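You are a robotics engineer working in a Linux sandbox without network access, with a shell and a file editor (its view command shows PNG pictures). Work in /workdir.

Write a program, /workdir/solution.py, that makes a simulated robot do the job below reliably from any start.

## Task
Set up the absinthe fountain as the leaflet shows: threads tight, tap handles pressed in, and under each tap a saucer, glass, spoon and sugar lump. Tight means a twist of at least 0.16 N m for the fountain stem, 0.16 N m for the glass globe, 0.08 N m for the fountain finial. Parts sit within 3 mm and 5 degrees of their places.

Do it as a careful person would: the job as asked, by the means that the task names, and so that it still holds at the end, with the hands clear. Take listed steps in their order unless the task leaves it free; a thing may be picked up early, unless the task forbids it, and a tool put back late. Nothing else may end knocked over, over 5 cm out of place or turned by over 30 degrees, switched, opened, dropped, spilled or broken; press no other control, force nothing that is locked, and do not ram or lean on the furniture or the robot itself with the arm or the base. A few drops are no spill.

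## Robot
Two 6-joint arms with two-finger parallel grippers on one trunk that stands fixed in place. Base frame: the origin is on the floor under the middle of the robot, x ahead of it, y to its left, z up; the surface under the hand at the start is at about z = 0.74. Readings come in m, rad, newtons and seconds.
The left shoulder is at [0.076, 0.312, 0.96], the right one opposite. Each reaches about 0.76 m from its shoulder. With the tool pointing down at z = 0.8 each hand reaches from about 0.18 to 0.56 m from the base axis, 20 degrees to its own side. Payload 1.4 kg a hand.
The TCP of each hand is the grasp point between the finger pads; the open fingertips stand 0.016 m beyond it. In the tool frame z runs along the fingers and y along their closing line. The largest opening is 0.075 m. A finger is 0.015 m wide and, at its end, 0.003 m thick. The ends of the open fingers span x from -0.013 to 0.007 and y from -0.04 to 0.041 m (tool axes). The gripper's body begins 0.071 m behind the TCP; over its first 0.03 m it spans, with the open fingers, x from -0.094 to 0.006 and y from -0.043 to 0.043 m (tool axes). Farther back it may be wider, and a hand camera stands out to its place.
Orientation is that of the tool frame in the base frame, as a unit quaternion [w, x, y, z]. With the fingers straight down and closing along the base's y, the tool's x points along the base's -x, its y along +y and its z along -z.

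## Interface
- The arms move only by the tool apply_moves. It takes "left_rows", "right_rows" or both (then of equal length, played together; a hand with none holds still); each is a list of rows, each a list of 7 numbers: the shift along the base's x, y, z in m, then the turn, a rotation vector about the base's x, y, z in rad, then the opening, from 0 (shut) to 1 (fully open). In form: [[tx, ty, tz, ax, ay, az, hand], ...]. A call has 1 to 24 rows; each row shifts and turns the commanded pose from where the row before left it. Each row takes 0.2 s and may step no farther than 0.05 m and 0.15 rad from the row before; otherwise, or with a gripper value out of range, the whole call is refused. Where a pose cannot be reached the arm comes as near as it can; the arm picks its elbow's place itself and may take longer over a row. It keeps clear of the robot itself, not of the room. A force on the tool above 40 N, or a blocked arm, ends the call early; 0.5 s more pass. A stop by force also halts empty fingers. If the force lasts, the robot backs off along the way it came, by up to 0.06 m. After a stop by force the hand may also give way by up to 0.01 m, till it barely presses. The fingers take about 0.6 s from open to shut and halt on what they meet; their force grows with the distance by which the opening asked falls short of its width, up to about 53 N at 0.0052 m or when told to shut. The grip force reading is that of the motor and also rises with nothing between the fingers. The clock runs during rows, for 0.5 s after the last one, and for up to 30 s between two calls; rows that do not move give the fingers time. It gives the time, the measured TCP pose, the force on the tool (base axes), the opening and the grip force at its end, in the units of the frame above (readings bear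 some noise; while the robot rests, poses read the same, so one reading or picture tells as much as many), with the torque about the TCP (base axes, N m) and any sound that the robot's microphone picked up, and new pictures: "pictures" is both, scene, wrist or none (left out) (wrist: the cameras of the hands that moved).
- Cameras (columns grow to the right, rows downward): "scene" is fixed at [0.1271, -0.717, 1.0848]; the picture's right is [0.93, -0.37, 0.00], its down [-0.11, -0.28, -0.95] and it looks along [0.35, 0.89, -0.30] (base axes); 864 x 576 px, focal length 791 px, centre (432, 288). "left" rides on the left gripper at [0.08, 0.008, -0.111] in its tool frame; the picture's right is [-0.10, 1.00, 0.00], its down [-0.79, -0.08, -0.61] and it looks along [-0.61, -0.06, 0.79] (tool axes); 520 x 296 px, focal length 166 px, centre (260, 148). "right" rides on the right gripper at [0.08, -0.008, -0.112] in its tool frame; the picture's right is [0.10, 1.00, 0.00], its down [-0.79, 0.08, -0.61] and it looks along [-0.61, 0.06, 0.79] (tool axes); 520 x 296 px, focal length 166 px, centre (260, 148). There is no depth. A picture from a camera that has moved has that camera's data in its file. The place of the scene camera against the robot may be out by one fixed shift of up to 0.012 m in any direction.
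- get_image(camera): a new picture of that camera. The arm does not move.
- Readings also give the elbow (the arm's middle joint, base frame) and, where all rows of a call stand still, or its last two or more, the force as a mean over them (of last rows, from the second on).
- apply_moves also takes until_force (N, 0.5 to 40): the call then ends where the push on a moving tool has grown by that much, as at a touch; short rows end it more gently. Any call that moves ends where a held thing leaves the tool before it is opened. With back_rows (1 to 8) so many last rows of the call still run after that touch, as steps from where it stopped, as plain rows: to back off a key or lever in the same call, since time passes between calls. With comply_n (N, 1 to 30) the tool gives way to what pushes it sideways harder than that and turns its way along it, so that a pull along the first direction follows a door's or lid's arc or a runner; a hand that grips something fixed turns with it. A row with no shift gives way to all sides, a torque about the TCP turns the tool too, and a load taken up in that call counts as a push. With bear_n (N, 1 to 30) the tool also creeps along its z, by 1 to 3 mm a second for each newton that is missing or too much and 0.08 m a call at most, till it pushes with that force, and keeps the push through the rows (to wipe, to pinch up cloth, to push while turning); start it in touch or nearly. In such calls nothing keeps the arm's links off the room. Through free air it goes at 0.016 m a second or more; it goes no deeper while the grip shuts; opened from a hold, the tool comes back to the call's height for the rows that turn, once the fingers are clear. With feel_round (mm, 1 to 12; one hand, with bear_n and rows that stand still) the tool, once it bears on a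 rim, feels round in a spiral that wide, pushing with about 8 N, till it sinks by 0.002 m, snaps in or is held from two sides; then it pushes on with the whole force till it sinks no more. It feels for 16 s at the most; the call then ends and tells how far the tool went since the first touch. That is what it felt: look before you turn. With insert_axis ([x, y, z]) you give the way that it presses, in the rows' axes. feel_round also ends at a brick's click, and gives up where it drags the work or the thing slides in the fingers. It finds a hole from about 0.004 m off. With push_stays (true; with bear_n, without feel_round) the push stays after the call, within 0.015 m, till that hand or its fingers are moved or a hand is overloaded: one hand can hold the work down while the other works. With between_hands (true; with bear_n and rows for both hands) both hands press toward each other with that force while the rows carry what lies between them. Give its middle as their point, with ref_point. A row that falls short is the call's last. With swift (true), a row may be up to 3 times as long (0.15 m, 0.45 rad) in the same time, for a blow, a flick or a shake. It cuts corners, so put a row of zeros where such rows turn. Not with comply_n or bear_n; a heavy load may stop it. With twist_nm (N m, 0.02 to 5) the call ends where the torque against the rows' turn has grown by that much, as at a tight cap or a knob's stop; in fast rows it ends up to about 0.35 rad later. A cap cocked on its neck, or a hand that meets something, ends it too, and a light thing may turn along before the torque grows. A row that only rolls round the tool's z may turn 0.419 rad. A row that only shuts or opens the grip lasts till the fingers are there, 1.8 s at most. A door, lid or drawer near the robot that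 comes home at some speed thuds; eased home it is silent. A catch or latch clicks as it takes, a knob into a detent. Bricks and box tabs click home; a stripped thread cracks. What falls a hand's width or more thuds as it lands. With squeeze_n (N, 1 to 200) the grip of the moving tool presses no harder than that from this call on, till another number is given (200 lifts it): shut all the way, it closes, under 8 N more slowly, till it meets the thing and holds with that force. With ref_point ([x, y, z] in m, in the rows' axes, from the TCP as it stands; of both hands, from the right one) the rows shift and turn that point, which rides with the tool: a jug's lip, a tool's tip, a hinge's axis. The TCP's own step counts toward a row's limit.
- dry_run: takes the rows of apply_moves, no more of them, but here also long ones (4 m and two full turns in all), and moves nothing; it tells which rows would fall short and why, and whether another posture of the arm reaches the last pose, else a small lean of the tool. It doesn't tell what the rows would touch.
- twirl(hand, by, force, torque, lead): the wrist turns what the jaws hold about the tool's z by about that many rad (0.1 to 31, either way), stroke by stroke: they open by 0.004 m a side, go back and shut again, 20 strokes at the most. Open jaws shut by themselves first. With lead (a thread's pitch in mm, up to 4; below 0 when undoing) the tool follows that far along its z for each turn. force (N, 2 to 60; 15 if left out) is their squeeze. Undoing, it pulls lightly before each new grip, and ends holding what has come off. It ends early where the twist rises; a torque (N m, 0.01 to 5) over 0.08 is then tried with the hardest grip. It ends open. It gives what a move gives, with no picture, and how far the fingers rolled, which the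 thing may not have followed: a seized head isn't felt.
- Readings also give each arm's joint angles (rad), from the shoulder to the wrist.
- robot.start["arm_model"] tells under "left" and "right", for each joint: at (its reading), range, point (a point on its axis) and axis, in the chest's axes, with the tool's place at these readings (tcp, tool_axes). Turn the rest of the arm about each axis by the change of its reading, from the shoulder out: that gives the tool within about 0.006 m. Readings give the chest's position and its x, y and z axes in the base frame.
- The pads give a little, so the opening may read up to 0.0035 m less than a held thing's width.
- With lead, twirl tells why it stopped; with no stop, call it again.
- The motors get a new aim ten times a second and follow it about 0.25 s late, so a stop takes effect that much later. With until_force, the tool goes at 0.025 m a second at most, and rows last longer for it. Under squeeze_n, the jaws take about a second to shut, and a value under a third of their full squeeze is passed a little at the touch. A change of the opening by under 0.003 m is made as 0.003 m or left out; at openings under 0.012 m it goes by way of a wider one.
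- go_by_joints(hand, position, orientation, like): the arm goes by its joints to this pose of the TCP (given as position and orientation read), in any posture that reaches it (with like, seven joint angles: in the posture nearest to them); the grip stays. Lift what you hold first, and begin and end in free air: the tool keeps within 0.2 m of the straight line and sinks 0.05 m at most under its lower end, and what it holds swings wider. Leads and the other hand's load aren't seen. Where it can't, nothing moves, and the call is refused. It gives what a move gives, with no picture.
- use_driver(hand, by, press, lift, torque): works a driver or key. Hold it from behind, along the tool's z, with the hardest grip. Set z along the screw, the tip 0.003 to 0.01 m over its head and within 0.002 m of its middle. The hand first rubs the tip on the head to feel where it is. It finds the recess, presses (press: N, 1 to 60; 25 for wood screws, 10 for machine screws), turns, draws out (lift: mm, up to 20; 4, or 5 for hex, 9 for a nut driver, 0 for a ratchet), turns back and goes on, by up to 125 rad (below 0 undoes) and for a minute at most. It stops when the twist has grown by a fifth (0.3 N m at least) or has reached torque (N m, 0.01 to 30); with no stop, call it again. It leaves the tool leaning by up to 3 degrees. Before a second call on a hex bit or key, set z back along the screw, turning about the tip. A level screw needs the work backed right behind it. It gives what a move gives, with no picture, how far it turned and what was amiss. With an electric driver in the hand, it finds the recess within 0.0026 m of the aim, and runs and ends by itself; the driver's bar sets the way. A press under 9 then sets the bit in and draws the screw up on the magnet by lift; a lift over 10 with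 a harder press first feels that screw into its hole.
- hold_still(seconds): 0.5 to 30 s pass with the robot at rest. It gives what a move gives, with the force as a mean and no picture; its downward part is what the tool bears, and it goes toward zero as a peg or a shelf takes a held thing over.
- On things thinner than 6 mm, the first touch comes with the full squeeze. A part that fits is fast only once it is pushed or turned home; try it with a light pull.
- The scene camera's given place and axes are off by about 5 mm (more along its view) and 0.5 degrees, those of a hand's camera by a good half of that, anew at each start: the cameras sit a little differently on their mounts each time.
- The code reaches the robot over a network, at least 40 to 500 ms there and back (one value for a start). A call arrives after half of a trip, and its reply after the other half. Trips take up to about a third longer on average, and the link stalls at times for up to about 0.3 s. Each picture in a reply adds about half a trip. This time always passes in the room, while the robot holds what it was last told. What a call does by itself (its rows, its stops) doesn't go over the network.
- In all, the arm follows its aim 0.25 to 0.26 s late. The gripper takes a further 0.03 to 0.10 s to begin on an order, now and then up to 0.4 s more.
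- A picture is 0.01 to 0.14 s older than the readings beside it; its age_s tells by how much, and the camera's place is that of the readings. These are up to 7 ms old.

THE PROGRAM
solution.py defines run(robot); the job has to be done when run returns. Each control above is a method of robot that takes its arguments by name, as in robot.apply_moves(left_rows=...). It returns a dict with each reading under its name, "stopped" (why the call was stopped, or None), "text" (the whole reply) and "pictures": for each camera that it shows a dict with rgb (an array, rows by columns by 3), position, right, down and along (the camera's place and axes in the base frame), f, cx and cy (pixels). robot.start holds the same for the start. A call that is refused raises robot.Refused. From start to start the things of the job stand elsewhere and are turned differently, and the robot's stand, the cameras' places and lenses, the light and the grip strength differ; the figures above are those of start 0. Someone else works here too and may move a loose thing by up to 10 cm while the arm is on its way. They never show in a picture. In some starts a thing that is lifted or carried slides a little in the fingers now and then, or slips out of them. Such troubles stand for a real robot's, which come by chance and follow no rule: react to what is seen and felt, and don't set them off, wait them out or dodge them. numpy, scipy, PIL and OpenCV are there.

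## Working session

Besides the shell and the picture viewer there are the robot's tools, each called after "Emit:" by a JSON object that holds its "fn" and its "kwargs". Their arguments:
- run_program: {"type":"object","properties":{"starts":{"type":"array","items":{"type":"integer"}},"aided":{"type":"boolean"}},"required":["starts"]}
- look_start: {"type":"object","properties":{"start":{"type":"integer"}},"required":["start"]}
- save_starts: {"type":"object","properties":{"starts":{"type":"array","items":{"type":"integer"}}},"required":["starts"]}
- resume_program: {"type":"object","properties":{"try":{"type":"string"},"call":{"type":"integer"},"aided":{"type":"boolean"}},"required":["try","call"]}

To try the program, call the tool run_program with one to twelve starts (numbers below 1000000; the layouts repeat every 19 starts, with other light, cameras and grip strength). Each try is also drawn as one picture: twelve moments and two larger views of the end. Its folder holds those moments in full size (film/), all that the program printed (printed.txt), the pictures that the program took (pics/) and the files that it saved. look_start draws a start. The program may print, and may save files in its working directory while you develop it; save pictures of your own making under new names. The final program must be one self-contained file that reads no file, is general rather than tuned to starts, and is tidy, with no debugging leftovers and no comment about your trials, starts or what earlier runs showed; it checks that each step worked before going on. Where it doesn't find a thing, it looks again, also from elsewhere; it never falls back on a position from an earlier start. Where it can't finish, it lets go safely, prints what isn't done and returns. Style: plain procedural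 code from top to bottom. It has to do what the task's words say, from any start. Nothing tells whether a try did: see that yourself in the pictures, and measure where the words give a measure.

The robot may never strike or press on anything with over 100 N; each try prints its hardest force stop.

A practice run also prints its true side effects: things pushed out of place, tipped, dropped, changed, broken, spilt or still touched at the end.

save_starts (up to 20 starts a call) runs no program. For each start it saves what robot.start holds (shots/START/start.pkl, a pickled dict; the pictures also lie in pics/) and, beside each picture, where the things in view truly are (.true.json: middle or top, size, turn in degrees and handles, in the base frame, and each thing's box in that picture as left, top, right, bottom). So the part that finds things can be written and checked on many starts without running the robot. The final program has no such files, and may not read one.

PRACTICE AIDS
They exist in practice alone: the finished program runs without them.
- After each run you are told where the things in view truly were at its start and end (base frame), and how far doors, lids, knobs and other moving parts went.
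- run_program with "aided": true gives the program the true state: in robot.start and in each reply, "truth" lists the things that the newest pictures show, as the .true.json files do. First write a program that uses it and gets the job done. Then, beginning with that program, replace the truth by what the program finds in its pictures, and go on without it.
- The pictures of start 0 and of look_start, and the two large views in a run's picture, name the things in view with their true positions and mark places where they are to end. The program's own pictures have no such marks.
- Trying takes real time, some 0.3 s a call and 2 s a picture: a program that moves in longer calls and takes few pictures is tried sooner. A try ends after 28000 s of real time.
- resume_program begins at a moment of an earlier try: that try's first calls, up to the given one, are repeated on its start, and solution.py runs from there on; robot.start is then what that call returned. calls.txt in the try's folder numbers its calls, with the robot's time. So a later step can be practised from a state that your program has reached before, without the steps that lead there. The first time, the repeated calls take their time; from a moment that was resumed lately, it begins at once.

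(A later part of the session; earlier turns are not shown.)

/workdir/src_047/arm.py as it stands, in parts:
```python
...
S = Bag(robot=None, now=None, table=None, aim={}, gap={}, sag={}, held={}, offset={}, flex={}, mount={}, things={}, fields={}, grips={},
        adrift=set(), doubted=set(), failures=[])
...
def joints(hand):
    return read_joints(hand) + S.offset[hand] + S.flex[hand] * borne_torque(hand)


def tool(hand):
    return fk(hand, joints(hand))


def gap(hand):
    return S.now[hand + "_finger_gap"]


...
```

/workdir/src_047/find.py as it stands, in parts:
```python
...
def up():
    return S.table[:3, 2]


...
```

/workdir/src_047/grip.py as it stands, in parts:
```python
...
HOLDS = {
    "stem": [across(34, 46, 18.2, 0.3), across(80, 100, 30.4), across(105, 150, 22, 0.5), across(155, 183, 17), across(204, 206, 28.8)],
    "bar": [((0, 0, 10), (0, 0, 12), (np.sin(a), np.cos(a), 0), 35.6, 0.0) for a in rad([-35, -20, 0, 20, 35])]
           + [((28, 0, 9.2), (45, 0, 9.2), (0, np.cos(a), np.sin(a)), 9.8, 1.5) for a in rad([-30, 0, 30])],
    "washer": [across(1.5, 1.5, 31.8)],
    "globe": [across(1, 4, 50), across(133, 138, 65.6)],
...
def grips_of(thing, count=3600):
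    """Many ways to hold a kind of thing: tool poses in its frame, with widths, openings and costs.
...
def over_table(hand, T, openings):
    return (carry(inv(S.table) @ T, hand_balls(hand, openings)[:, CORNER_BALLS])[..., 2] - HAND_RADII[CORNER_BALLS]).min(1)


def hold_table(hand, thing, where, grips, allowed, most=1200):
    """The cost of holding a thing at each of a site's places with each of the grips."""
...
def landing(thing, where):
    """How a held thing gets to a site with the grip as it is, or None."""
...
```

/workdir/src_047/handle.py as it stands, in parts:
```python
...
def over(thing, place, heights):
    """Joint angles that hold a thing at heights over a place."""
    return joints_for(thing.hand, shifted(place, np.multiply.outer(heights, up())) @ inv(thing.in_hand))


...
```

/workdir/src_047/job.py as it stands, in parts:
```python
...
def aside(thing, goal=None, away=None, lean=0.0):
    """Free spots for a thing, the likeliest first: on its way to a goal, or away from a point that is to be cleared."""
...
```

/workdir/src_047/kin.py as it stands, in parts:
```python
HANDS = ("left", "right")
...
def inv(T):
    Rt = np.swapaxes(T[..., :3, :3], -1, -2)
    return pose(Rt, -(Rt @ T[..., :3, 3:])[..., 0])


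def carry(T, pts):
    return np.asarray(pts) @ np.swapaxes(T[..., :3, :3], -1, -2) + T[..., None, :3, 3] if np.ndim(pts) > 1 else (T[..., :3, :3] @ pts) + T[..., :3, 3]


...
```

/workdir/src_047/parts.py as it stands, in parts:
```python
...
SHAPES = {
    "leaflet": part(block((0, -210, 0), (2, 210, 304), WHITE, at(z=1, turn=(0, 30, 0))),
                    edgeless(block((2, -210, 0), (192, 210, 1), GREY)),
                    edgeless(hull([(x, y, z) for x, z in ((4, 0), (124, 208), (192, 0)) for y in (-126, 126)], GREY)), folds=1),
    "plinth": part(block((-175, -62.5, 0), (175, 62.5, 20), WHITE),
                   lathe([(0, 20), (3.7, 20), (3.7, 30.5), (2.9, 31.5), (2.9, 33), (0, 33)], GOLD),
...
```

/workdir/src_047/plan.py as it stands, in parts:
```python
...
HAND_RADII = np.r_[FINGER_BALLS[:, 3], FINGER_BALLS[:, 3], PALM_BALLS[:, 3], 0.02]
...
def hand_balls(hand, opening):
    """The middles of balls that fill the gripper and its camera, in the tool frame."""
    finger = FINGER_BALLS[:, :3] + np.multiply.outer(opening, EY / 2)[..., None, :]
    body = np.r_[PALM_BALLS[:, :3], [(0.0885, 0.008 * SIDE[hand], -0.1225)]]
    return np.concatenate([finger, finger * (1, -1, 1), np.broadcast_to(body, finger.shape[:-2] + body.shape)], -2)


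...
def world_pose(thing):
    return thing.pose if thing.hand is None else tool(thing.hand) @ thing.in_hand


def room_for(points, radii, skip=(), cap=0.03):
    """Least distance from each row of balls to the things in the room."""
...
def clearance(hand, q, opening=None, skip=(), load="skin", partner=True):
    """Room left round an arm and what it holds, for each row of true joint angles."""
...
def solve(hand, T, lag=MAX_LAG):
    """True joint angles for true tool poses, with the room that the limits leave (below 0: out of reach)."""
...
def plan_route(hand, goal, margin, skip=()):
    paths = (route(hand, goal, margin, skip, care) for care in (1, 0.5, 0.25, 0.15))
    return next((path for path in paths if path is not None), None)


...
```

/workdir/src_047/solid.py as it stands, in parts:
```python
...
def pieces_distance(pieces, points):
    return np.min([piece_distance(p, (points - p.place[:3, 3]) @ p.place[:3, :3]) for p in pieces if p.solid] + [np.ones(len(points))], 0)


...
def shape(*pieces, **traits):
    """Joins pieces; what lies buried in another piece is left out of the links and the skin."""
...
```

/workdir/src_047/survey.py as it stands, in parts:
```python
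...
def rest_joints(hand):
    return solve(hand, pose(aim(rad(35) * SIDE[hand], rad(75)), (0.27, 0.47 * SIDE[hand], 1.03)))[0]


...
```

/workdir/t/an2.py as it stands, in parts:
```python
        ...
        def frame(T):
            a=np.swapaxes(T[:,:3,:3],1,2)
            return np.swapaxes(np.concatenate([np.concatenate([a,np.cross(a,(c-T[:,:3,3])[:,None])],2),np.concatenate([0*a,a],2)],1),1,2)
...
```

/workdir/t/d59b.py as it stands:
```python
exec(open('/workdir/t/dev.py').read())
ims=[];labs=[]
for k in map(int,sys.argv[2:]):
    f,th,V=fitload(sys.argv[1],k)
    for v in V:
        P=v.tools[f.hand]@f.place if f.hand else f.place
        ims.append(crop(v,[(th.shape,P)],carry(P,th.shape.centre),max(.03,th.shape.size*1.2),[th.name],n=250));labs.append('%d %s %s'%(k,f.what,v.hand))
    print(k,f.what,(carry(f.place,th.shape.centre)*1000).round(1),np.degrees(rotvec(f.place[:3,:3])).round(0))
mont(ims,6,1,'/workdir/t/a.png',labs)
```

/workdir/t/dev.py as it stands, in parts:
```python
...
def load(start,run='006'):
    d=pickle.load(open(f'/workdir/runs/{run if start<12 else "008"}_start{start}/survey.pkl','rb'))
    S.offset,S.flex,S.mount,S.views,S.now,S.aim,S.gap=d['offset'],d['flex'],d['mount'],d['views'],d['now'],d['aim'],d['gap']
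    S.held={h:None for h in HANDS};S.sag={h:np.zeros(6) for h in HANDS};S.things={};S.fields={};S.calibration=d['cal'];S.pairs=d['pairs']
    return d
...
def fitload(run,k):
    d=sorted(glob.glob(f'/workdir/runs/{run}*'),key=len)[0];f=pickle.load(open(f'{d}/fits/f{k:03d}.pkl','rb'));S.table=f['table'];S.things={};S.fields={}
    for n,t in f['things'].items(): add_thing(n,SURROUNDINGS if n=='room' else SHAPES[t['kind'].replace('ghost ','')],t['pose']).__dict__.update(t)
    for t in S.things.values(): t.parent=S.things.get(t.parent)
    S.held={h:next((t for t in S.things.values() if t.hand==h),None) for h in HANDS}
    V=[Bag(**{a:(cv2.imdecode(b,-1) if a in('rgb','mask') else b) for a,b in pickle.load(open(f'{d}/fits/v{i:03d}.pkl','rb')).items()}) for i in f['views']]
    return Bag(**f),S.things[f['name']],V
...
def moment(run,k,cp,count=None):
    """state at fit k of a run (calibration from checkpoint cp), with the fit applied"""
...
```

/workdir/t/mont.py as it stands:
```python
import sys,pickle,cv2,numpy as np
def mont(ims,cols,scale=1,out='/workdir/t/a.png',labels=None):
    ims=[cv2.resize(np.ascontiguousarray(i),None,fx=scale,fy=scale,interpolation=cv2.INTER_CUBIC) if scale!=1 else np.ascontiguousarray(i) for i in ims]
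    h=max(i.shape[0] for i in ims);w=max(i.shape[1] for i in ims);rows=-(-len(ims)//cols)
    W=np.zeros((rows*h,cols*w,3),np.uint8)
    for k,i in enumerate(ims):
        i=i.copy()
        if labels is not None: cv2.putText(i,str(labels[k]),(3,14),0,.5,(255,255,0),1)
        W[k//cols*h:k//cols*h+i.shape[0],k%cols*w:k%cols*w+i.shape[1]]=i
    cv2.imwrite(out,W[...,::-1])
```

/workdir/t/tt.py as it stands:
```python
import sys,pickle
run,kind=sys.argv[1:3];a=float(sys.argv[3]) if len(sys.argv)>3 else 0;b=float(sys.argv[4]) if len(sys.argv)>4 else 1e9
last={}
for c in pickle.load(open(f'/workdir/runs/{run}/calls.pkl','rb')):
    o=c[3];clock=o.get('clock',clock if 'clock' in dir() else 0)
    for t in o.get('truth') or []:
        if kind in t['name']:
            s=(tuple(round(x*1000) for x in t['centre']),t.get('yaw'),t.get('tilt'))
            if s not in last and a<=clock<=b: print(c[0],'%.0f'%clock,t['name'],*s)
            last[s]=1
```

View /workdir/t/a.png

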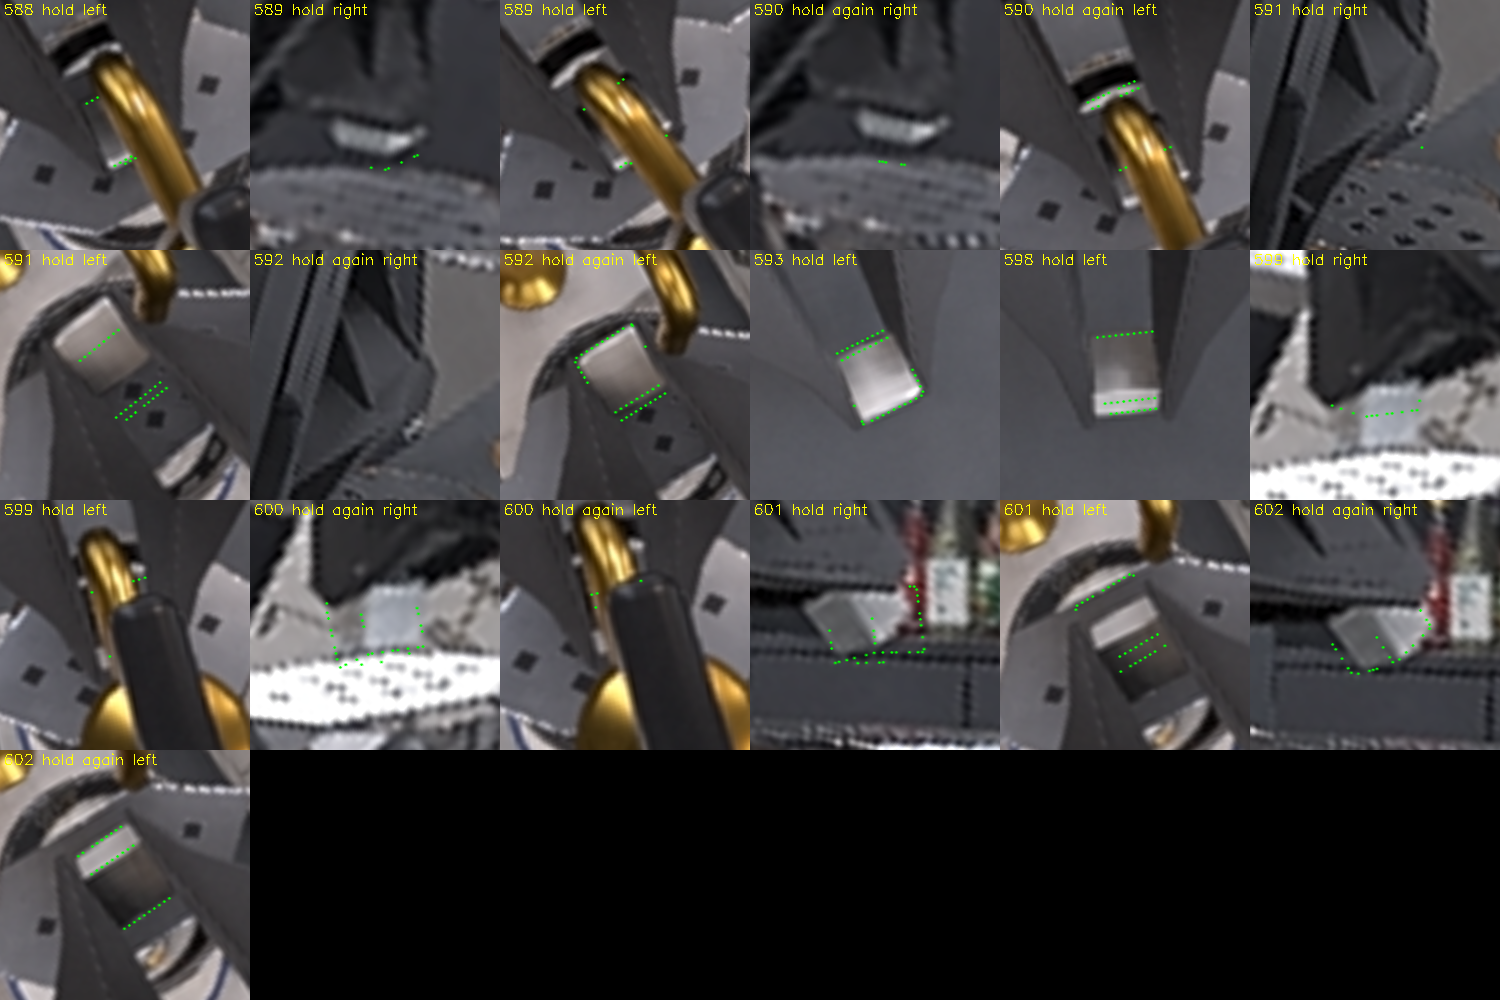

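```bash
cd /workdir; cat > t/d59c.py <<'E'
exec(open('/workdir/t/dev.py').read())
f,th,V=moment('047_start59',602,'sugar2')
C=pickle.load(open('/workdir/runs/047_start59/calls.pkl','rb'))
last=[x for x in C if x[1]!='get_image' and x[3]['clock']<=4434.5][-1];S.now=last[3];S.aim=last[4];S.gap={h:gap(h) for h in HANDS};S.gap['left']=0
S.grips={}
for h in HANDS: print(h,np.degrees(joints(h)).round(0),tool(h)[:3,3],clearance(h,joints(h)),np.abs(joints(h)-rest_joints(h)).max())
print(th.grip.__dict__)
print('empty clear',clearance('left',joints('left'),load=None),'cargo',room_for(carry(world_pose(th),th.shape.skin),0.,('sugar 1',)))
for lean in (0,.3,.6):
    t0=time.process_time();sp=aside(th,None,lean=lean);ws=[landing(th,s) for s in sp];print(lean,sum(w is not None for w in ws),time.process_time()-t0)
    for w in [w for w in ws if w][:2]:
        t0=time.process_time();p=plan_route('left',over(th,w.place,w.loaded[-1]@up()),.027);print('   route',p is not None,time.process_time()-t0)
E
python3 t/d59c.py
```

```text
left [ 41.  39.  86.  86. 129. -31.] [0.359 0.199 0.933] [0.015] 1.4040648753771137
right [-39.  -4.  97.  75.  90.  -3.] [ 0.257 -0.462  1.025] [0.03] 0.04587854561177496
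{'frame': array([[ 0.676, -0.012,  0.737, -0.012],
       [ 0.001, -1.   , -0.016,  0.   ],
       [ 0.737,  0.012, -0.676,  0.031],
       [ 0.   ,  0.   ,  0.   ,  1.   ]]), 'contact': array([-0.007,  0.   ,  0.021]), 'width': 0.0156, 'opening': np.float64(0.0276), 'number': np.int64(537), 'faults': 1}
empty clear [0.015] cargo 0.017943996172801666
0 0 0.37822652499999965
0.3 0 0.31756631700000026
0.6 0 0.29607064299999974
```

```bash
cd /workdir; sed -n 80,170p runs/047_start61/log.txt | cut -c1-180 | grep -v -E "place (handle|sugar|guard|lid|finial)|hold (handle|sugar|guard|lid|finial)"; python3 t/tt.py 047_start61 bar 670 800
```

```text
  671 ===== bar right c0.6 at [ 0.   0.  11.2] w36/58 p30/30 to [460.3 163.7 963. ] final
  684   [31] place bar d[-0.4 0.1 -0.1] r[0.2 -0.1 0.2] sup [41] [173]
  686   [32] place bar d[-0.3 -2.3 0.5] r[-0.1 -0.  0.3] sup [39 42] [183 196]
  691   [33] place bar d[0.3 0.1 -0. ] r[-0. -0. 0.] sup [36 42 39] [178 198 212]
  695   shut, expected 35.8 F[-0.1 -0.5  0.3] M[-0.02, -0.01, -0.03] gap 34.7 grip 33
  698   [34] hold bar d[-0.3 -0.1 -0.5] r[0.1 -0.  0. ] sup [11] [204]
  710   [35] hold bar d[-1.7 0.1 0. ] r[0.2 -1.7 0.5] sup [25  8] [117 199]
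  710   [36] hold again bar d[0.9 -0.2 0.5] r[0.2 0.1 0.1] sup [37  8] [135 199]
  712 TROUBLE the bar moved in the fingers
  722   [37] hold bar d[0.3 0. 0.6] r[-0.1 0.4 -0.1] sup [18  9] [108 204]
  722   [38] hold again bar d[0.5 0. 0.2] r[0.3 0.2 -0.1] sup [37 12] [ 79 188]
  722 TROUBLE the bar moved in the fingers
  731   [39] hold bar d[-0.6 0. -0.1] r[0.2 -0.7 0.2] sup [19 11] [104 182]
  731   [40] hold again bar d[1. -0.1 0.2] r[0.1 -0.  0.1] sup [34  8] [116 202]
  734 TROUBLE the bar moved in the fingers
  736 ===== aside bar [ 367.1 -206.   745.6] 0.0
  750   [41] hold bar d[-1.5 -0. -1.1] r[-0.1 -0.3 0. ] sup [11] [198]
  750   [42] hold again bar d[-0.9 0.1 -0.6] r[0.2 -0.5 0.2] sup [16] [200]
  752 TROUBLE the bar moved in the fingers
  752 ===== aside bar [ 382.1 -204.7  780.7] 0.3
  755   [43] hold bar d[-0.4 0.1 -0.2] r[0. -0.1 0. ] sup [15] [193]
  758   settle blocked [-7.  -2.8 -8. ] [-7.7 -2.9 -9.8] F[-1.  -0.8 -0.7] M[0.06, -0.04, -0.02] gap 34.6 grip 32
  761   handed [5.  3.6 4.7] F[ 0.3 -0.3  1.5] M[0.2, -0.09, 0.01] gap 34.6 grip 32
  765   [44] place bar d[-1.3 0.7 -0.2] r[-0.4 0.  3.5] sup [9] [202]
  765 TROUBLE the bar is not where it was
  791   [45] found 0.12 bar d[2.2 0.6 -1.8] r[0.1 -0. -0.7] sup [ 9  8 19 15] [185 177 169 154]
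  791   [46] found 0.60 bar d[0.1 4.7 0.7] r[-5.  0.5 0.2] sup [50 49 35 46] [180 183 158 151]
  791 ===== handle 1 right c2.0 at [ 0.  -2.  20.5] w22/44 p82/82 to [ 562.7 -359.5  742.8] stop
  834   shut, expected 21.6 F[0.2 0.  0.3] M[-0.03, -0.01, 0.0] gap 23.2 grip 26
  849 ===== sugar 2 right c1.5 at [ 0.   0.  11.6] w16/28 p89/88 to [ 504.  -385.3  731.4] stop
  876   shut, expected 15.6 F[-0.1  0.2 -0.2] M[0.01, -0.01, -0.01] gap 15.7 grip 8
  892 ===== guard right c1.0 at [  0.    0.  108.7] w13/25 p48/48 to [ 585.6 -281.2  730.8] stop
  912   shut, expected 13.2 F[-0.7  0.1  0.2] M[0.04, -0.03, 0.02] gap 13.0 grip 26
  937 ===== sugar 1 right c1.9 at [ 0.   0.  11.7] w16/28 p83/84 to [ 561.  -390.9  730.7] stop
  969   shut, expected 15.6 F[-0.3 -0.3 -0.1] M[0.0, -0.03, -0.02] gap 15.8 grip 5
  984 ===== lid left c3.0 at [ 0.   0.  33.8] w5/17 p45/45 to [340.4 504.7 736.9] stop
 1017   shut, expected 5.1 F[0.1 0.  1.3] M[-0.08, 0.08, -0.01] gap 3.4 grip 29
 1040   handed [-0.9 -0.2 -1. ] F[-0.5 -1.6  2.5] M[0.0, 0.04, 0.01] gap 3.8 grip 30
 1041    #612 apply_moves left hand out of reach, approached as far as the arm can: row 5 (row 5: the arm would meet the robot's body; short by 0.005 m and 0.0 rad)
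 1043 ===== finial left c2.0 at [ 0.   0.  17.7] w22/32 p84/85 to [296.5 364.1 747.7] stop
 1073   shut, expected 21.6 F[ 0.4 -0.3  0.1] M[-0.02, 0.02, 0.0] gap 21.1 grip 26
 1095 TROUBLE the bar cannot be gripped
 1126   [82] found 0.09 bar d[0. -2. -2.2] r[-0.2 -0. -1.7] sup [ 8  4 23  9] [174 186 163 213]
 1126   [83] found 0.56 bar d[-0.2 -0.2 0.5] r[-5.4 -0.5 -4.7] sup [49 44 36 41] [224 165 165 243]
 1126 TROUBLE the bar cannot be gripped
 1206   [84] found 0.14 bar d[2.3 0.6 -4.3] r[-0.  0. -1.1] sup [10  5 24 19] [166 220 198 173]
 1206   [85] found 0.69 bar d[-1.2 -1.  0.5] r[-5.1 0.6 -0. ] sup [62 49 47 49 50] [212 156 194 115 101]
 1206 TROUBLE the bar cannot be gripped
 1274   [86] found 0.17 bar d[3.6 1.6 -5.4] r[0.8 -0. -3.2] sup [23 38  6 10 16 16] [188 202 203 164 116 170]
 1274   [87] found 0.65 bar d[-1.8 0.2 0.7] r[-5.2 0.3 0.2] sup [50 52 58 40 41] [182 180 195 223 187]
 1274 TROUBLE the bar cannot be gripped
 1445   [88] found 0.14 bar d[4.4 0.4 -6.7] r[0.4 0.1 -1.6] sup [16 32  5  9 15 11 19 10] [249 191 178 175 236 112  93  21]
 1445   [89] found 0.58 bar d[2.8 -1.2 0.6] r[-5.4 0.2 0.2] sup [45 49 49 49 41 45 37 48] [221 186 234 181 228 111  12 130]
 1445 TROUBLE the bar cannot be gripped
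 1445 Traceback (most recent call last):
  File "solution.py", line 2856, in run
419 695 tap bar (342, 241, 777) -107.0 0
420 697 tap bar (335, 232, 805) -107.0 1
423 702 tap bar (377, 94, 1087) -116.0 17
424 705 tap bar (446, 182, 1020) -112.0 0
425 709 tap bar (446, 182, 1021) -112.0 0
426 710 tap bar (447, 182, 1021) -112.0 0
429 712 tap bar (447, 183, 1024) -112.0 1
430 716 tap bar (447, 183, 1024) -112.0 0
431 718 tap bar (447, 182, 1021) -111.0 9
436 726 tap bar (448, 182, 1021) -111.0 9
437 727 tap bar (442, 175, 1013) -112.0 1
442 734 tap bar (442, 175, 1022) -111.0 1
444 741 tap bar (517, -162, 1237) -134.0 44
445 745 tap bar (475, -267, 1053) -131.0 37
446 749 tap bar (374, -196, 790) -117.0 9
449 752 tap bar (374, -196, 791) -117.0 9
450 754 tap bar (387, -196, 823) -121.0 15
451 755 tap bar (386, -196, 823) -121.0 15
453 758 tap bar (392, -192, 801) -120.0 12
454 759 tap bar (393, -191, 801) -120.0 12
455 761 tap bar (390, -191, 797) -119.0 11
456 762 tap bar (384, -186, 758) -95.0 90
```

```bash
cd /workdir; sed -i 's/n=250/n=int(os.environ.get("N",250))/; s/mont(ims,6,1/mont(ims,int(os.environ.get("COLS",6)),1/' t/d59b.py; N=380 COLS=4 python3 t/d59b.py 047_start61 34 35 36 38 41; python3 t/tt.py 047_start61 plinth | head -3;  python3 t/tt.py 047_start61 stand | head -8
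```

```text
34 hold [ 1.7 -0.1 12. ] [136. -44. -79.]
35 hold [ 0.  -0.  11.9] [137. -43. -77.]
36 hold again [ 2.1 -0.3 13.2] [143. -46. -69.]
38 hold again [-4.9 -0.2 20.5] [136. -43. -80.]
41 hold [-1.1 -0.3 15.2] [144. -46. -69.]
1 2 marble plinth (450, 180, 756) -90.0 0
```

View /workdir/t/a.png

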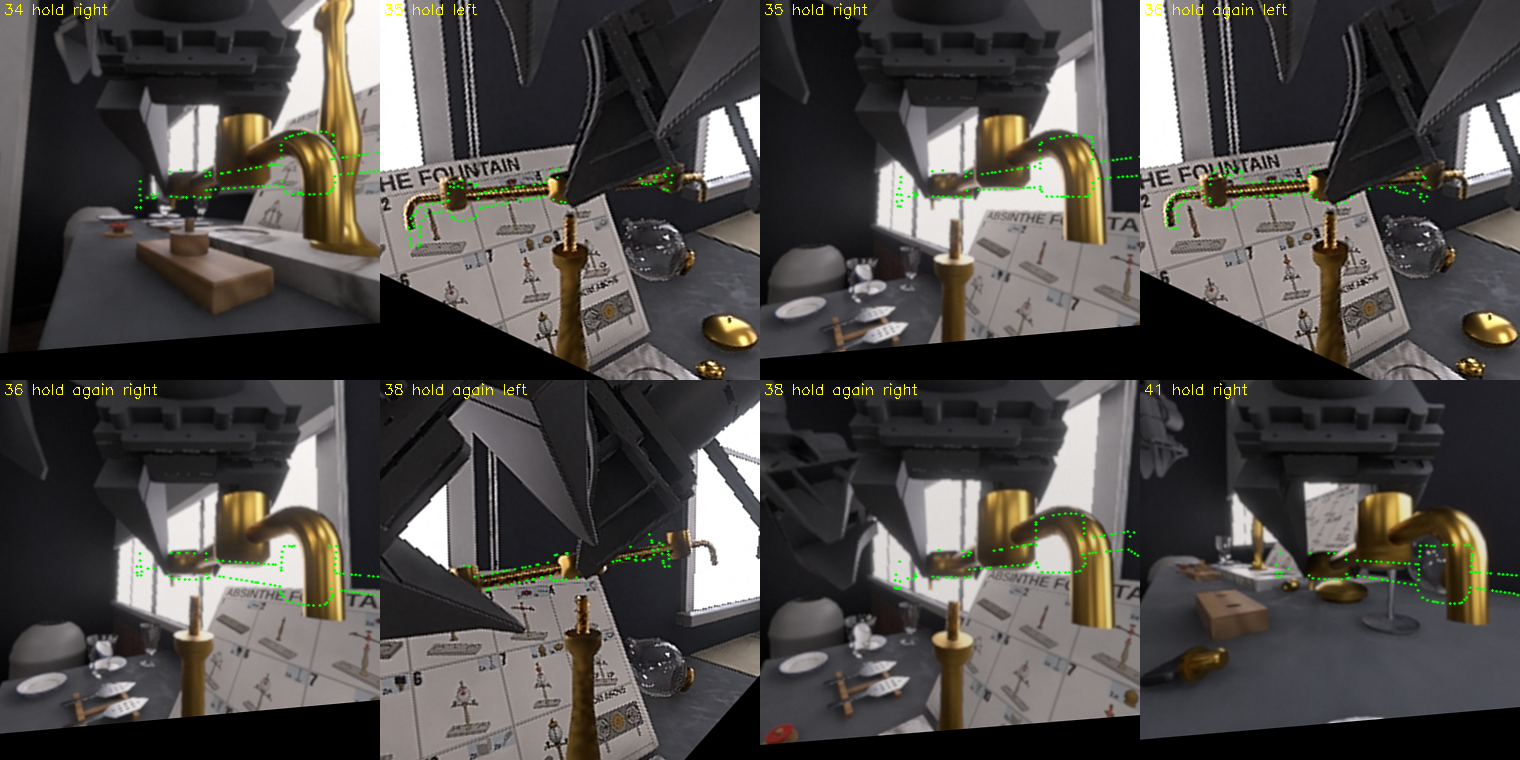

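```bash
cd /workdir; python3 t/tt.py 047_start61 bar 0 696; cat > t/d61.py <<'E'
exec(open('/workdir/t/dev.py').read())
f,th,V=fitload('047_start61',34)
F=inv(f.start)
for w in (.058,.045,.04,.0356):
    d=pieces_distance(th.shape.pieces,carry(F,hand_balls('right',w)))-HAND_RADII;print(w,d.min(),hand_balls('right',w)[d.argmin()])
S.grips={}
for k in HOLDS:
    t=Bag(name=k,kind=k,shape=SHAPES[k]);g=grips_of(t)
    d=(pieces_distance(t.shape.pieces,carry(g.frames,hand_balls('left',g.width)).reshape(-1,3)).reshape(len(g.cost),-1)-HAND_RADII).min(1)
    print(k,len(d),[(d<x).sum() for x in (0,-.0005,-.001,-.002)])
f,th,V=moment('047_start59',602,'sugar2');S.grips={}
sp=aside(th,None,lean=0);grip=th.grip;grip.frame=inv(th.in_hand)
for s in sp[:6]:
    T=s.places@grip.frame;q,r=solve('left',T);print(s.origin,s.places[0][2,2].round(2),r.round(2)[:4],over_table('left',T,np.full(len(T),grip.opening))[:12:4])
    single = Bag(frames=grip.frame[None], contact=grip.contact[None], width=np.array([grip.width]), opening=np.array([grip.opening]), cost=np.zeros(1))
    print('  ',hold_table('left',th,s,single,np.arange(1))[:,0])
E
python3 t/d61.py; cat src/parts.py | head -80
```

```text
1 2 tap bar (341, 241, 777) -85.0 0
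419 695 tap bar (342, 241, 777) -107.0 0
0.058 0.008009520874322888 [ 0.001 -0.035 -0.014]
0.045 0.003915631948766044 [ 0.001 -0.028 -0.014]
0.04 0.002100000102072954 [-0.005  0.022  0.006]
0.0356 -0.00020000003091990952 [ 0.001 -0.02   0.011]
stem 1740 [np.int64(520), np.int64(39), np.int64(26), np.int64(12)]
bar 1586 [np.int64(1071), np.int64(20), np.int64(15), np.int64(10)]
washer 3600 [np.int64(2051), np.int64(9), np.int64(0), np.int64(0)]
globe 1269 [np.int64(834), np.int64(12), np.int64(10), np.int64(2)]
handle 2539 [np.int64(1758), np.int64(249), np.int64(218), np.int64(145)]
guard 2432 [np.int64(1459), np.int64(49), np.int64(35), np.int64(17)]
lid 302 [np.int64(261), np.int64(0), np.int64(0), np.int64(0)]
crowned lid 1809 [np.int64(813), np.int64(0), np.int64(0), np.int64(0)]
finial 3600 [np.int64(2385), np.int64(0), np.int64(0), np.int64(0)]
saucer 800 [np.int64(709), np.int64(170), np.int64(49), np.int64(9)]
glass 2418 [np.int64(1316), np.int64(568), np.int64(464), np.int64(189)]
spoon 2634 [np.int64(1539), np.int64(178), np.int64(70), np.int64(5)]
sugar 3600 [np.int64(3600), np.int64(0), np.int64(0), np.int64(0)]
[0.315 0.08  0.74 ] 1.0 [-1.51 -1.3  -6.79 -8.31] [-0.093 -0.09  -0.086]
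   [inf inf inf inf inf inf inf inf inf inf inf inf]
[0.314 0.061 0.74 ] 1.0 [ -1.22 -11.24  -2.84  -1.27] [-0.093 -0.09  -0.086]
   [inf inf inf inf inf inf inf inf inf inf inf inf]
[0.467 0.079 0.738] 1.0 [-12.93  -1.09  -5.29 -21.72] [-0.093 -0.09  -0.086]
   [inf inf inf inf inf inf inf inf inf inf inf inf]
[0.461 0.073 0.738] 1.0 [ -9.91  -1.17  -8.76 -21.88] [-0.093 -0.09  -0.086]
   [inf inf inf inf inf inf inf inf inf inf inf inf]
[0.411 0.049 0.738] 1.0 [-11.88 -17.91  -1.15  -0.91] [-0.093 -0.09  -0.086]
   [inf inf inf inf inf inf inf inf inf inf inf inf]
[0.397 0.037 0.739] 1.0 [ -1.2  -17.18 -12.3   -0.98] [-0.093 -0.09  -0.086]
   [inf inf inf inf inf inf inf inf inf inf inf inf]
GOLD, STEEL, GLASS, WHITE, WOOD, RED, BLUE, BLACK, GREY = range(9)
ALONG_X = (0, 90, 0)
FINGER_CORNERS = [(x, y, z) for z, back, thick in ((16, -9, 3), (-40, -60, 19), (-52, -94, 24), (-68, -94, 24))
                  for x in (6, back) for y in (0, thick)]
FINGERS = {side: shape(hull(np.multiply(FINGER_CORNERS, (1, side, 1)), GREY)) for side in (1, -1)}
HAND_BODY = shape(block((-94, -45, -100), (4, 45, -66), GREY), rod(32, -170, -100, GREY, at(-44)))


def hand_parts(opening):
    return [(form, at(y=500 * side * opening)) for side, form in FINGERS.items()] + [(HAND_BODY, np.eye(4))]


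def tap(side):
    turn = at(turn=(0, 0, 90 - 90 * side))
    return [rod(4.9, 15, 79, GOLD, turn @ at(z=9.2, turn=ALONG_X)),
            lathe([(0, 0), (7.4, 0), (9.3, 3), (9.3, 22.4), (5.8, 22.4), (4.8, 21.4), (4.8, 8), (0, 8)], GOLD, turn @ at(86)),
            rod(3, 93, 111, GOLD, turn @ at(z=9.5, turn=ALONG_X)),
            rod(3, -1, 11, GOLD, turn @ at(111, 0, 9.2, (0, 135, 0))),
            rod(3, -11.8, 3, GOLD, turn @ at(118))]


def edgeless(piece):
    piece.links = piece.links[:0]
    return piece


def part(*pieces, folds=0, mass=0.0, balance=None, rests=((0, 0, 0),), falls=()):
    """A kind of thing, upright as it is assembled.

    Folds counts its like turns about the upright (0: round), and balance is the height of its centre of weight in mm.
    Rests are the ways it lies on the table, each a tilt and a spin in degrees and the height of its support in mm.
    Falls are the tilts at which it may lie only after it has been dropped.
    """
    form = shape(*pieces, folds=folds, mass=mass, rests=[], usual=len(rests))
    form.weight_at = form.skin.mean(0) if balance is None else balance / 1000 * EZ
    for tilt, spin, height in [*rests, *[(tilt, 90, 0) for tilt in falls]]:
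        turned = at(turn=(0, tilt, 0)) @ at(turn=(0, 0, spin))
        low = carry(turned, form.links[:, 0])[:, 2].min()
        form.rests.append(pose(p=np.r_[-carry(turned, form.centre)[:2], height / 1000 - low]) @ turned)
    return form


SHAPES = {
    "leaflet": part(block((0, -210, 0), (2, 210, 304), WHITE, at(z=1, turn=(0, 30, 0))),
                    edgeless(block((2, -210, 0), (192, 210, 1), GREY)),
                    edgeless(hull([(x, y, z) for x, z in ((4, 0), (124, 208), (192, 0)) for y in (-126, 126)], GREY)), folds=1),
    "plinth": part(block((-175, -62.5, 0), (175, 62.5, 20), WHITE),
                   lathe([(0, 20), (3.7, 20), (3.7, 30.5), (2.9, 31.5), (2.9, 33), (0, 33)], GOLD),
                   *[lathe([(36.2, 15), (37.2, 15), (37.2, 20), (36.2, 20)], STEEL, at(x), solid=False) for x in (-118, 118)],
                   folds=2),
    "stem": part(lathe([(4.4, 0), (22.9, 0), (22.9, 5), (15.7, 10), (10.9, 18), (8.9, 30), (9.2, 50), (13.4, 70), (15.5, 90),
                        (13.3, 110), (9.9, 135), (8.5, 160), (8.3, 190), (14.4, 200), (14.4, 210), (4.2, 210), (4.2, 237), (3, 240),
                        (0, 240), (0, 14), (4.4, 14)], GOLD), mass=0.46, balance=96, rests=((0, 0, 0), (92.4, 0, 0))),
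    "bar": part(lathe([(5.2, 0), (15.5, 0), (17.8, 3.5), (17.8, 15), (16.3, 18.4), (5.2, 18.4)], GOLD), *tap(1), *tap(-1),
                folds=2, mass=0.19, rests=((0, 0, 19.7),), falls=(43, 90, 180)),
    "bar stand": part(block((-60, -23.5, 0), (60, 23.5, 15.3), WOOD), rod(15.8, 15.3, 31.5, WOOD), folds=2),
    "washer": part(lathe([(5.4, 0), (15.9, 0), (15.9, 3), (5.4, 3)], RED), mass=0.003, rests=((0, 0, 16), (0, 0, 0))),
    "washer stand": part(lathe([(0, 0), (21.8, 0), (21.8, 6), (8.7, 6), (8.7, 16), (4, 16), (4, 23), (0, 23)], WOOD)),
    "globe": part(lathe([(5, 0), (25, 0), (25, 4), (21, 7), (29, 16), (0, 16), (0, 12), (5, 12)], GOLD),
                  lathe([(30, 16), (43.5, 30), (53.5, 52), (55.5, 72), (50.5, 98), (40, 116), (31.5, 129), (33, 140), (30, 140),
                         (28, 128), (37.5, 114.5), (47.3, 97), (51.7, 72), (49.3, 53), (39.5, 32), (28, 20)], GLASS, inside_from=8),
                  mass=0.43, balance=52, rests=((0, 0, 0), (66, 0, 0)), falls=(58, 75, 84, 93, 101, 112, 180)),
    "handle": part(lathe([(0, 0), (3.7, 0), (4.5, 1), (4.5, 13.7), (7.9, 13.7), (7.9, 17), (0, 17)], GOLD),
                   block((-10.8, -2.7, 17), (10.8, 2.7, 35), BLACK), folds=2, mass=0.015, rests=((105, 90, 0), (0, 0, 4.3))),
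    "holder": part(block((-51.5, -20, 0), (51.5, 20, 18), WOOD), folds=2),
    "guard": part(lathe([(0, 0), (25, 0), (25, 3), (2.9, 4.5), (2.9, 101), (6.7, 101), (6.7, 112.6), (0, 112.6)], STEEL), mass=0.06,
                  falls=(99.5,)),
    "lid": part(lathe([(0, 0), (27.8, 0), (27.8, 7.6), (36.2, 7.6), (36.2, 15.6), (28, 21.5), (14, 26.6), (2.2, 28), (2.2, 36.6),
                       (0, 36.6)], GOLD), mass=0.14, falls=(150,)),
    "finial": part(lathe([(2.4, 0), (9.1, 0), (9.1, 3.2), (6.6, 7), (10.8, 12.2), (10.8, 22.5), (4.7, 30), (0, 33), (0, 10),
                          (2.4, 10)], GOLD), mass=0.04, rests=((90, 0, 0), (0, 0, 0))),
    "saucer": part(lathe([(0, 0), (34.5, 0), (35.5, 5), (50, 15.6), (48.6, 17.8), (33.5, 7.5), (32.5, 4.3), (0, 4.3)], WHITE),
                   lathe([(50, 15.6), (52.3, 15.6), (52.3, 18.2), (48.6, 18.2)], BLUE), mass=0.12, falls=(180,)),
    "glass": part(lathe([(0, 0), (31, 0), (31, 2.5), (10, 7), (7.5, 12), (7.5, 27), (11, 35), (19.5, 43), (22, 55), (19.7, 65), (28, 81),
                         (34.5, 126), (32.5, 126), (25, 80), (15, 60), (0, 42)], GLASS, inside_from=12), mass=0.21, balance=58,
                  falls=(88.2, 180)),
    "spoon": part(slab([(47.5, 0), (19.7, 21), (-27.4, 21), (-42.7, 4.6), (-42.7, -4.6), (-27.4, -21), (19.7, -21)], 0, 2, STEEL),
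                  slab([(-40, 4.6), (-108, 6.6), (-111.3, 3), (-111.3, -3), (-108, -6.6), (-40, -4.6)], 0, 2, STEEL),
                  folds=1, mass=0.025, rests=((0, 0, 12), (0, 0, 0))),
    "rack": part(block((40, -75, 0), (50, 75, 12), WOOD), block((-50, -75, 0), (-40, 75, 12), WOOD),
```

```bash
cd /workdir; sed -n 80,95p src/parts.py; cat t/g8.py; grep -n "def fit" -A75 src/sight.py | head -130
```

```text
    "rack": part(block((40, -75, 0), (50, 75, 12), WOOD), block((-50, -75, 0), (-40, 75, 12), WOOD),
                 block((-42, -8, 0), (42, 8, 4), WOOD), folds=2),
    "sugar": part(block((-7.8, -7.8, 0), (7.8, 7.8, 16), WHITE), folds=4, mass=0.004, rests=((0, 0, 4), (0, 0, 0))),
    "dish": part(lathe([(0, 0), (34.4, 0), (39, 7.5), (37, 8.2), (32.6, 4), (0, 4)], STEEL)),
}
SHAPES["crowned lid"] = part(*SHAPES["lid"].pieces, Bag(**{**vars(SHAPES["finial"].pieces[0]), "place": at(z=28)}), mass=0.18,
                             falls=(126,))
BALL = part(lathe([(56 * np.sin(a), 56 - 56 * np.cos(a)) for a in np.linspace(0, np.pi, 13)], GLASS), rests=((0, 0, 0), (0, 0, 13)))
KEEP_OFF = shape(block((-130, -130, -200), (130, 130, 0), GREY))
TABLE_HALF = np.array([0.25, 0.6])
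TABLE = shape(block((-250, -600, -30), (250, 600, 0), GREY))
SURROUNDINGS = shape(block((-250, -1300, -300), (250, 600, 0), GREY), block((252, -1500, -300), (600, 1500, 900), GREY),
                     block((-250, -1300, 0), (250, -680, 200), GREY),
                     *[block((x, start, low), (260, end, high), GREY) for start, end in ((-1500, -520), (-40, 1500))
                       for x, low, high in ((198, 94, 126), (222, 126, 900))],
                     block((165, -65, 126), (260, 0, 900), GREY), block((185, -40, 495), (260, 1500, 900), GREY))
exec(open('/workdir/t/dev.py').read())
class Picked(Exception): pass
def pick(thing,move): raise Picked(thing,move)
for s in eval(sys.argv[1]):
    found(s);pl=S.things['plinth'];J={h:rest_joints(h) for h in HANDS};joints=lambda h:J[h]
    if pl.pose[1,0]>0: pl.pose=pl.pose@at(turn=(0,0,180))
    for n,p,seat in STEPS:
        t=S.things[n];par=S.things[p];t0=time.process_time();out=[]
        if n in sys.argv[2].split(',') or sys.argv[2]=='all':
            goal=seat_site(t,par,seat)
            for k in range(5):
                log=lambda *a:None;told=lambda m:''
                try: fetch(t,goal)
                except Picked as e: th,m=e.args
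                except Trouble as e: out.append('NONE');break
                pit=lambda w:np.degrees(np.arcsin(-(w.place@m.grip.frame)[2,2]))
                Q=lambda w,sh:solve(m.hand,shifted(w.place@m.grip.frame,sh))[0]
                th.pose=m.start.place;th.in_hand=inv(m.grip.frame);S.held[m.hand]=th;J[m.hand]=Q(m.start,m.start.loaded[-1]);S.gap[m.hand]=S.now[m.hand+'_finger_gap']=m.grip.width
                r=plan_route(m.hand,Q(m.end,m.end.loaded[-1]),.027);S.held[m.hand]=None;J[m.hand]=rest_joints(m.hand)
                out.append('%s%s c%.1f z%.0f p%.0f/%.0f%s'%(th.name+' ' if th is not t else '',m.hand[0],m.cost,m.grip.contact[2]*1000,pit(m.start),pit(m.end),' NOROUTE'*(r is None)))
                th.pose=m.end.place;th.onward=th.onward+m.onward
                if m.site is goal: break
            if len(out)>1 or sys.argv[2]!='all' or 'NO' in out[0] or m.cost>7: print('%2d %-9s %4.1fs %s'%(s,n,time.process_time()-t0,' => '.join(out)),flush=True)
        t.pose=par.pose@seat;t.parent=par
        if n=='finial': del S.things[n];par.kind='crowned lid';par.shape=SHAPES[par.kind]
173:def fit(guesses, views, ranges=(0.004, 0.002, 0.001, 0.0005, 0.0003), shake=0.0006):
174-    """Fits the places of shapes to the edges in pictures, together with each picture's flaws; shake is how far (m) a picture may be shifted."""
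175-    size, holders = 6 * len(guesses), [item.hand for item in guesses]
176-    flaws = np.zeros((len(views), 2 + 2 * len(guesses)))
177-    for item in guesses:
178-        item.frames = [np.eye(4) if item.hand is None else view.tools[item.hand] for view in views]
179-        item.screens = [screens_before(view, carry(frame @ item.start, item.form.centre), item.form.size + 0.01, item.skip)
180-                        for view, frame in zip(views, item.frames)]
181-    for width in ranges:
182-        H, g, answers = linalg.block_diag(*[item.prior for item in guesses]), [], []
183-        for item in guesses:
184-            moved = inv(item.start) @ item.place
185-            g = np.r_[g, -item.prior @ np.r_[rotvec(moved[:3, :3]), moved[:3, 3]]]
186-            item.each, item.counts = np.zeros((2, len(views)))
187-        for v, view in enumerate(views):
188-            rows, shaky = np.zeros((0, size + flaws.shape[1] + 1)), 0.15
189-            for k, item in enumerate(guesses):
190-                own = np.r_[0, 1, 2 * k + 2, 2 * k + 3]
191-                seen = edge_misses(view, item.form, item.frames[v] @ item.place, item.screens[v], width, flaws[v, own])
192-                if seen:
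193-                    new = np.zeros((len(seen.miss), rows.shape[1]))
194-                    new[:, np.r_[6 * k:6 * k + 6, size + own, -1]] = np.c_[seen.slopes, seen.miss] * np.sqrt(seen.weight)[:, None]
195-                    rows, item.each[v], item.counts[v] = np.r_[rows, new], seen.support, len(seen.miss)
196-                    shaky = shaky if view.hand in holders else np.hypot(0.3, shake * seen.scale)
197-            A, prior = rows.T @ rows, np.r_[shaky, shaky, np.tile(SWELLING, len(guesses))] ** -2
198-            answers.append(np.linalg.solve(A[size:-1, size:-1] + np.diag(prior), np.c_[A[size:-1, :size], A[size:-1, -1] - prior * flaws[v]]))
199-            H, g = H + A[:size, :size] - A[:size, size:-1] @ answers[-1][:, :-1], g + A[:size, -1] - A[:size, size:-1] @ answers[-1][:, -1]
200-        steps = np.linalg.solve(H, g)
201-        flaws += np.reshape([answer @ np.r_[-steps, 1] for answer in answers], flaws.shape)
202-        for item, step in zip(guesses, steps.reshape(-1, 6)):
203-            item.place = item.place @ pose(rot(step[:3]), step[3:])
204-    for k, item in enumerate(guesses):
205-        weights = np.sqrt(np.minimum(item.counts, 100))
206-        item.spread, item.support = np.linalg.inv(H)[6 * k:6 * k + 6, 6 * k:6 * k + 6], float(item.each @ weights / (weights.sum() + 1e-9))
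207-        item.times, item.flaws = np.array([view.time for view in views]), flaws
208-    return guesses[0]
209-
210-
211-def doubt(place, shift, lift, tilt, turn, up=EZ):
212-    """A covariance in a shape's own axes, from spreads (m, rad) across and about the upright."""
213-    axis = place[:3, :3].T @ up
214-    along = np.outer(axis, axis)
215-    result = np.zeros((6, 6))
216-    result[:3, :3] = turn ** 2 * along + tilt ** 2 * (np.eye(3) - along)
217-    result[3:, 3:] = lift ** 2 * along + shift ** 2 * (np.eye(3) - along)
218-    return result
```

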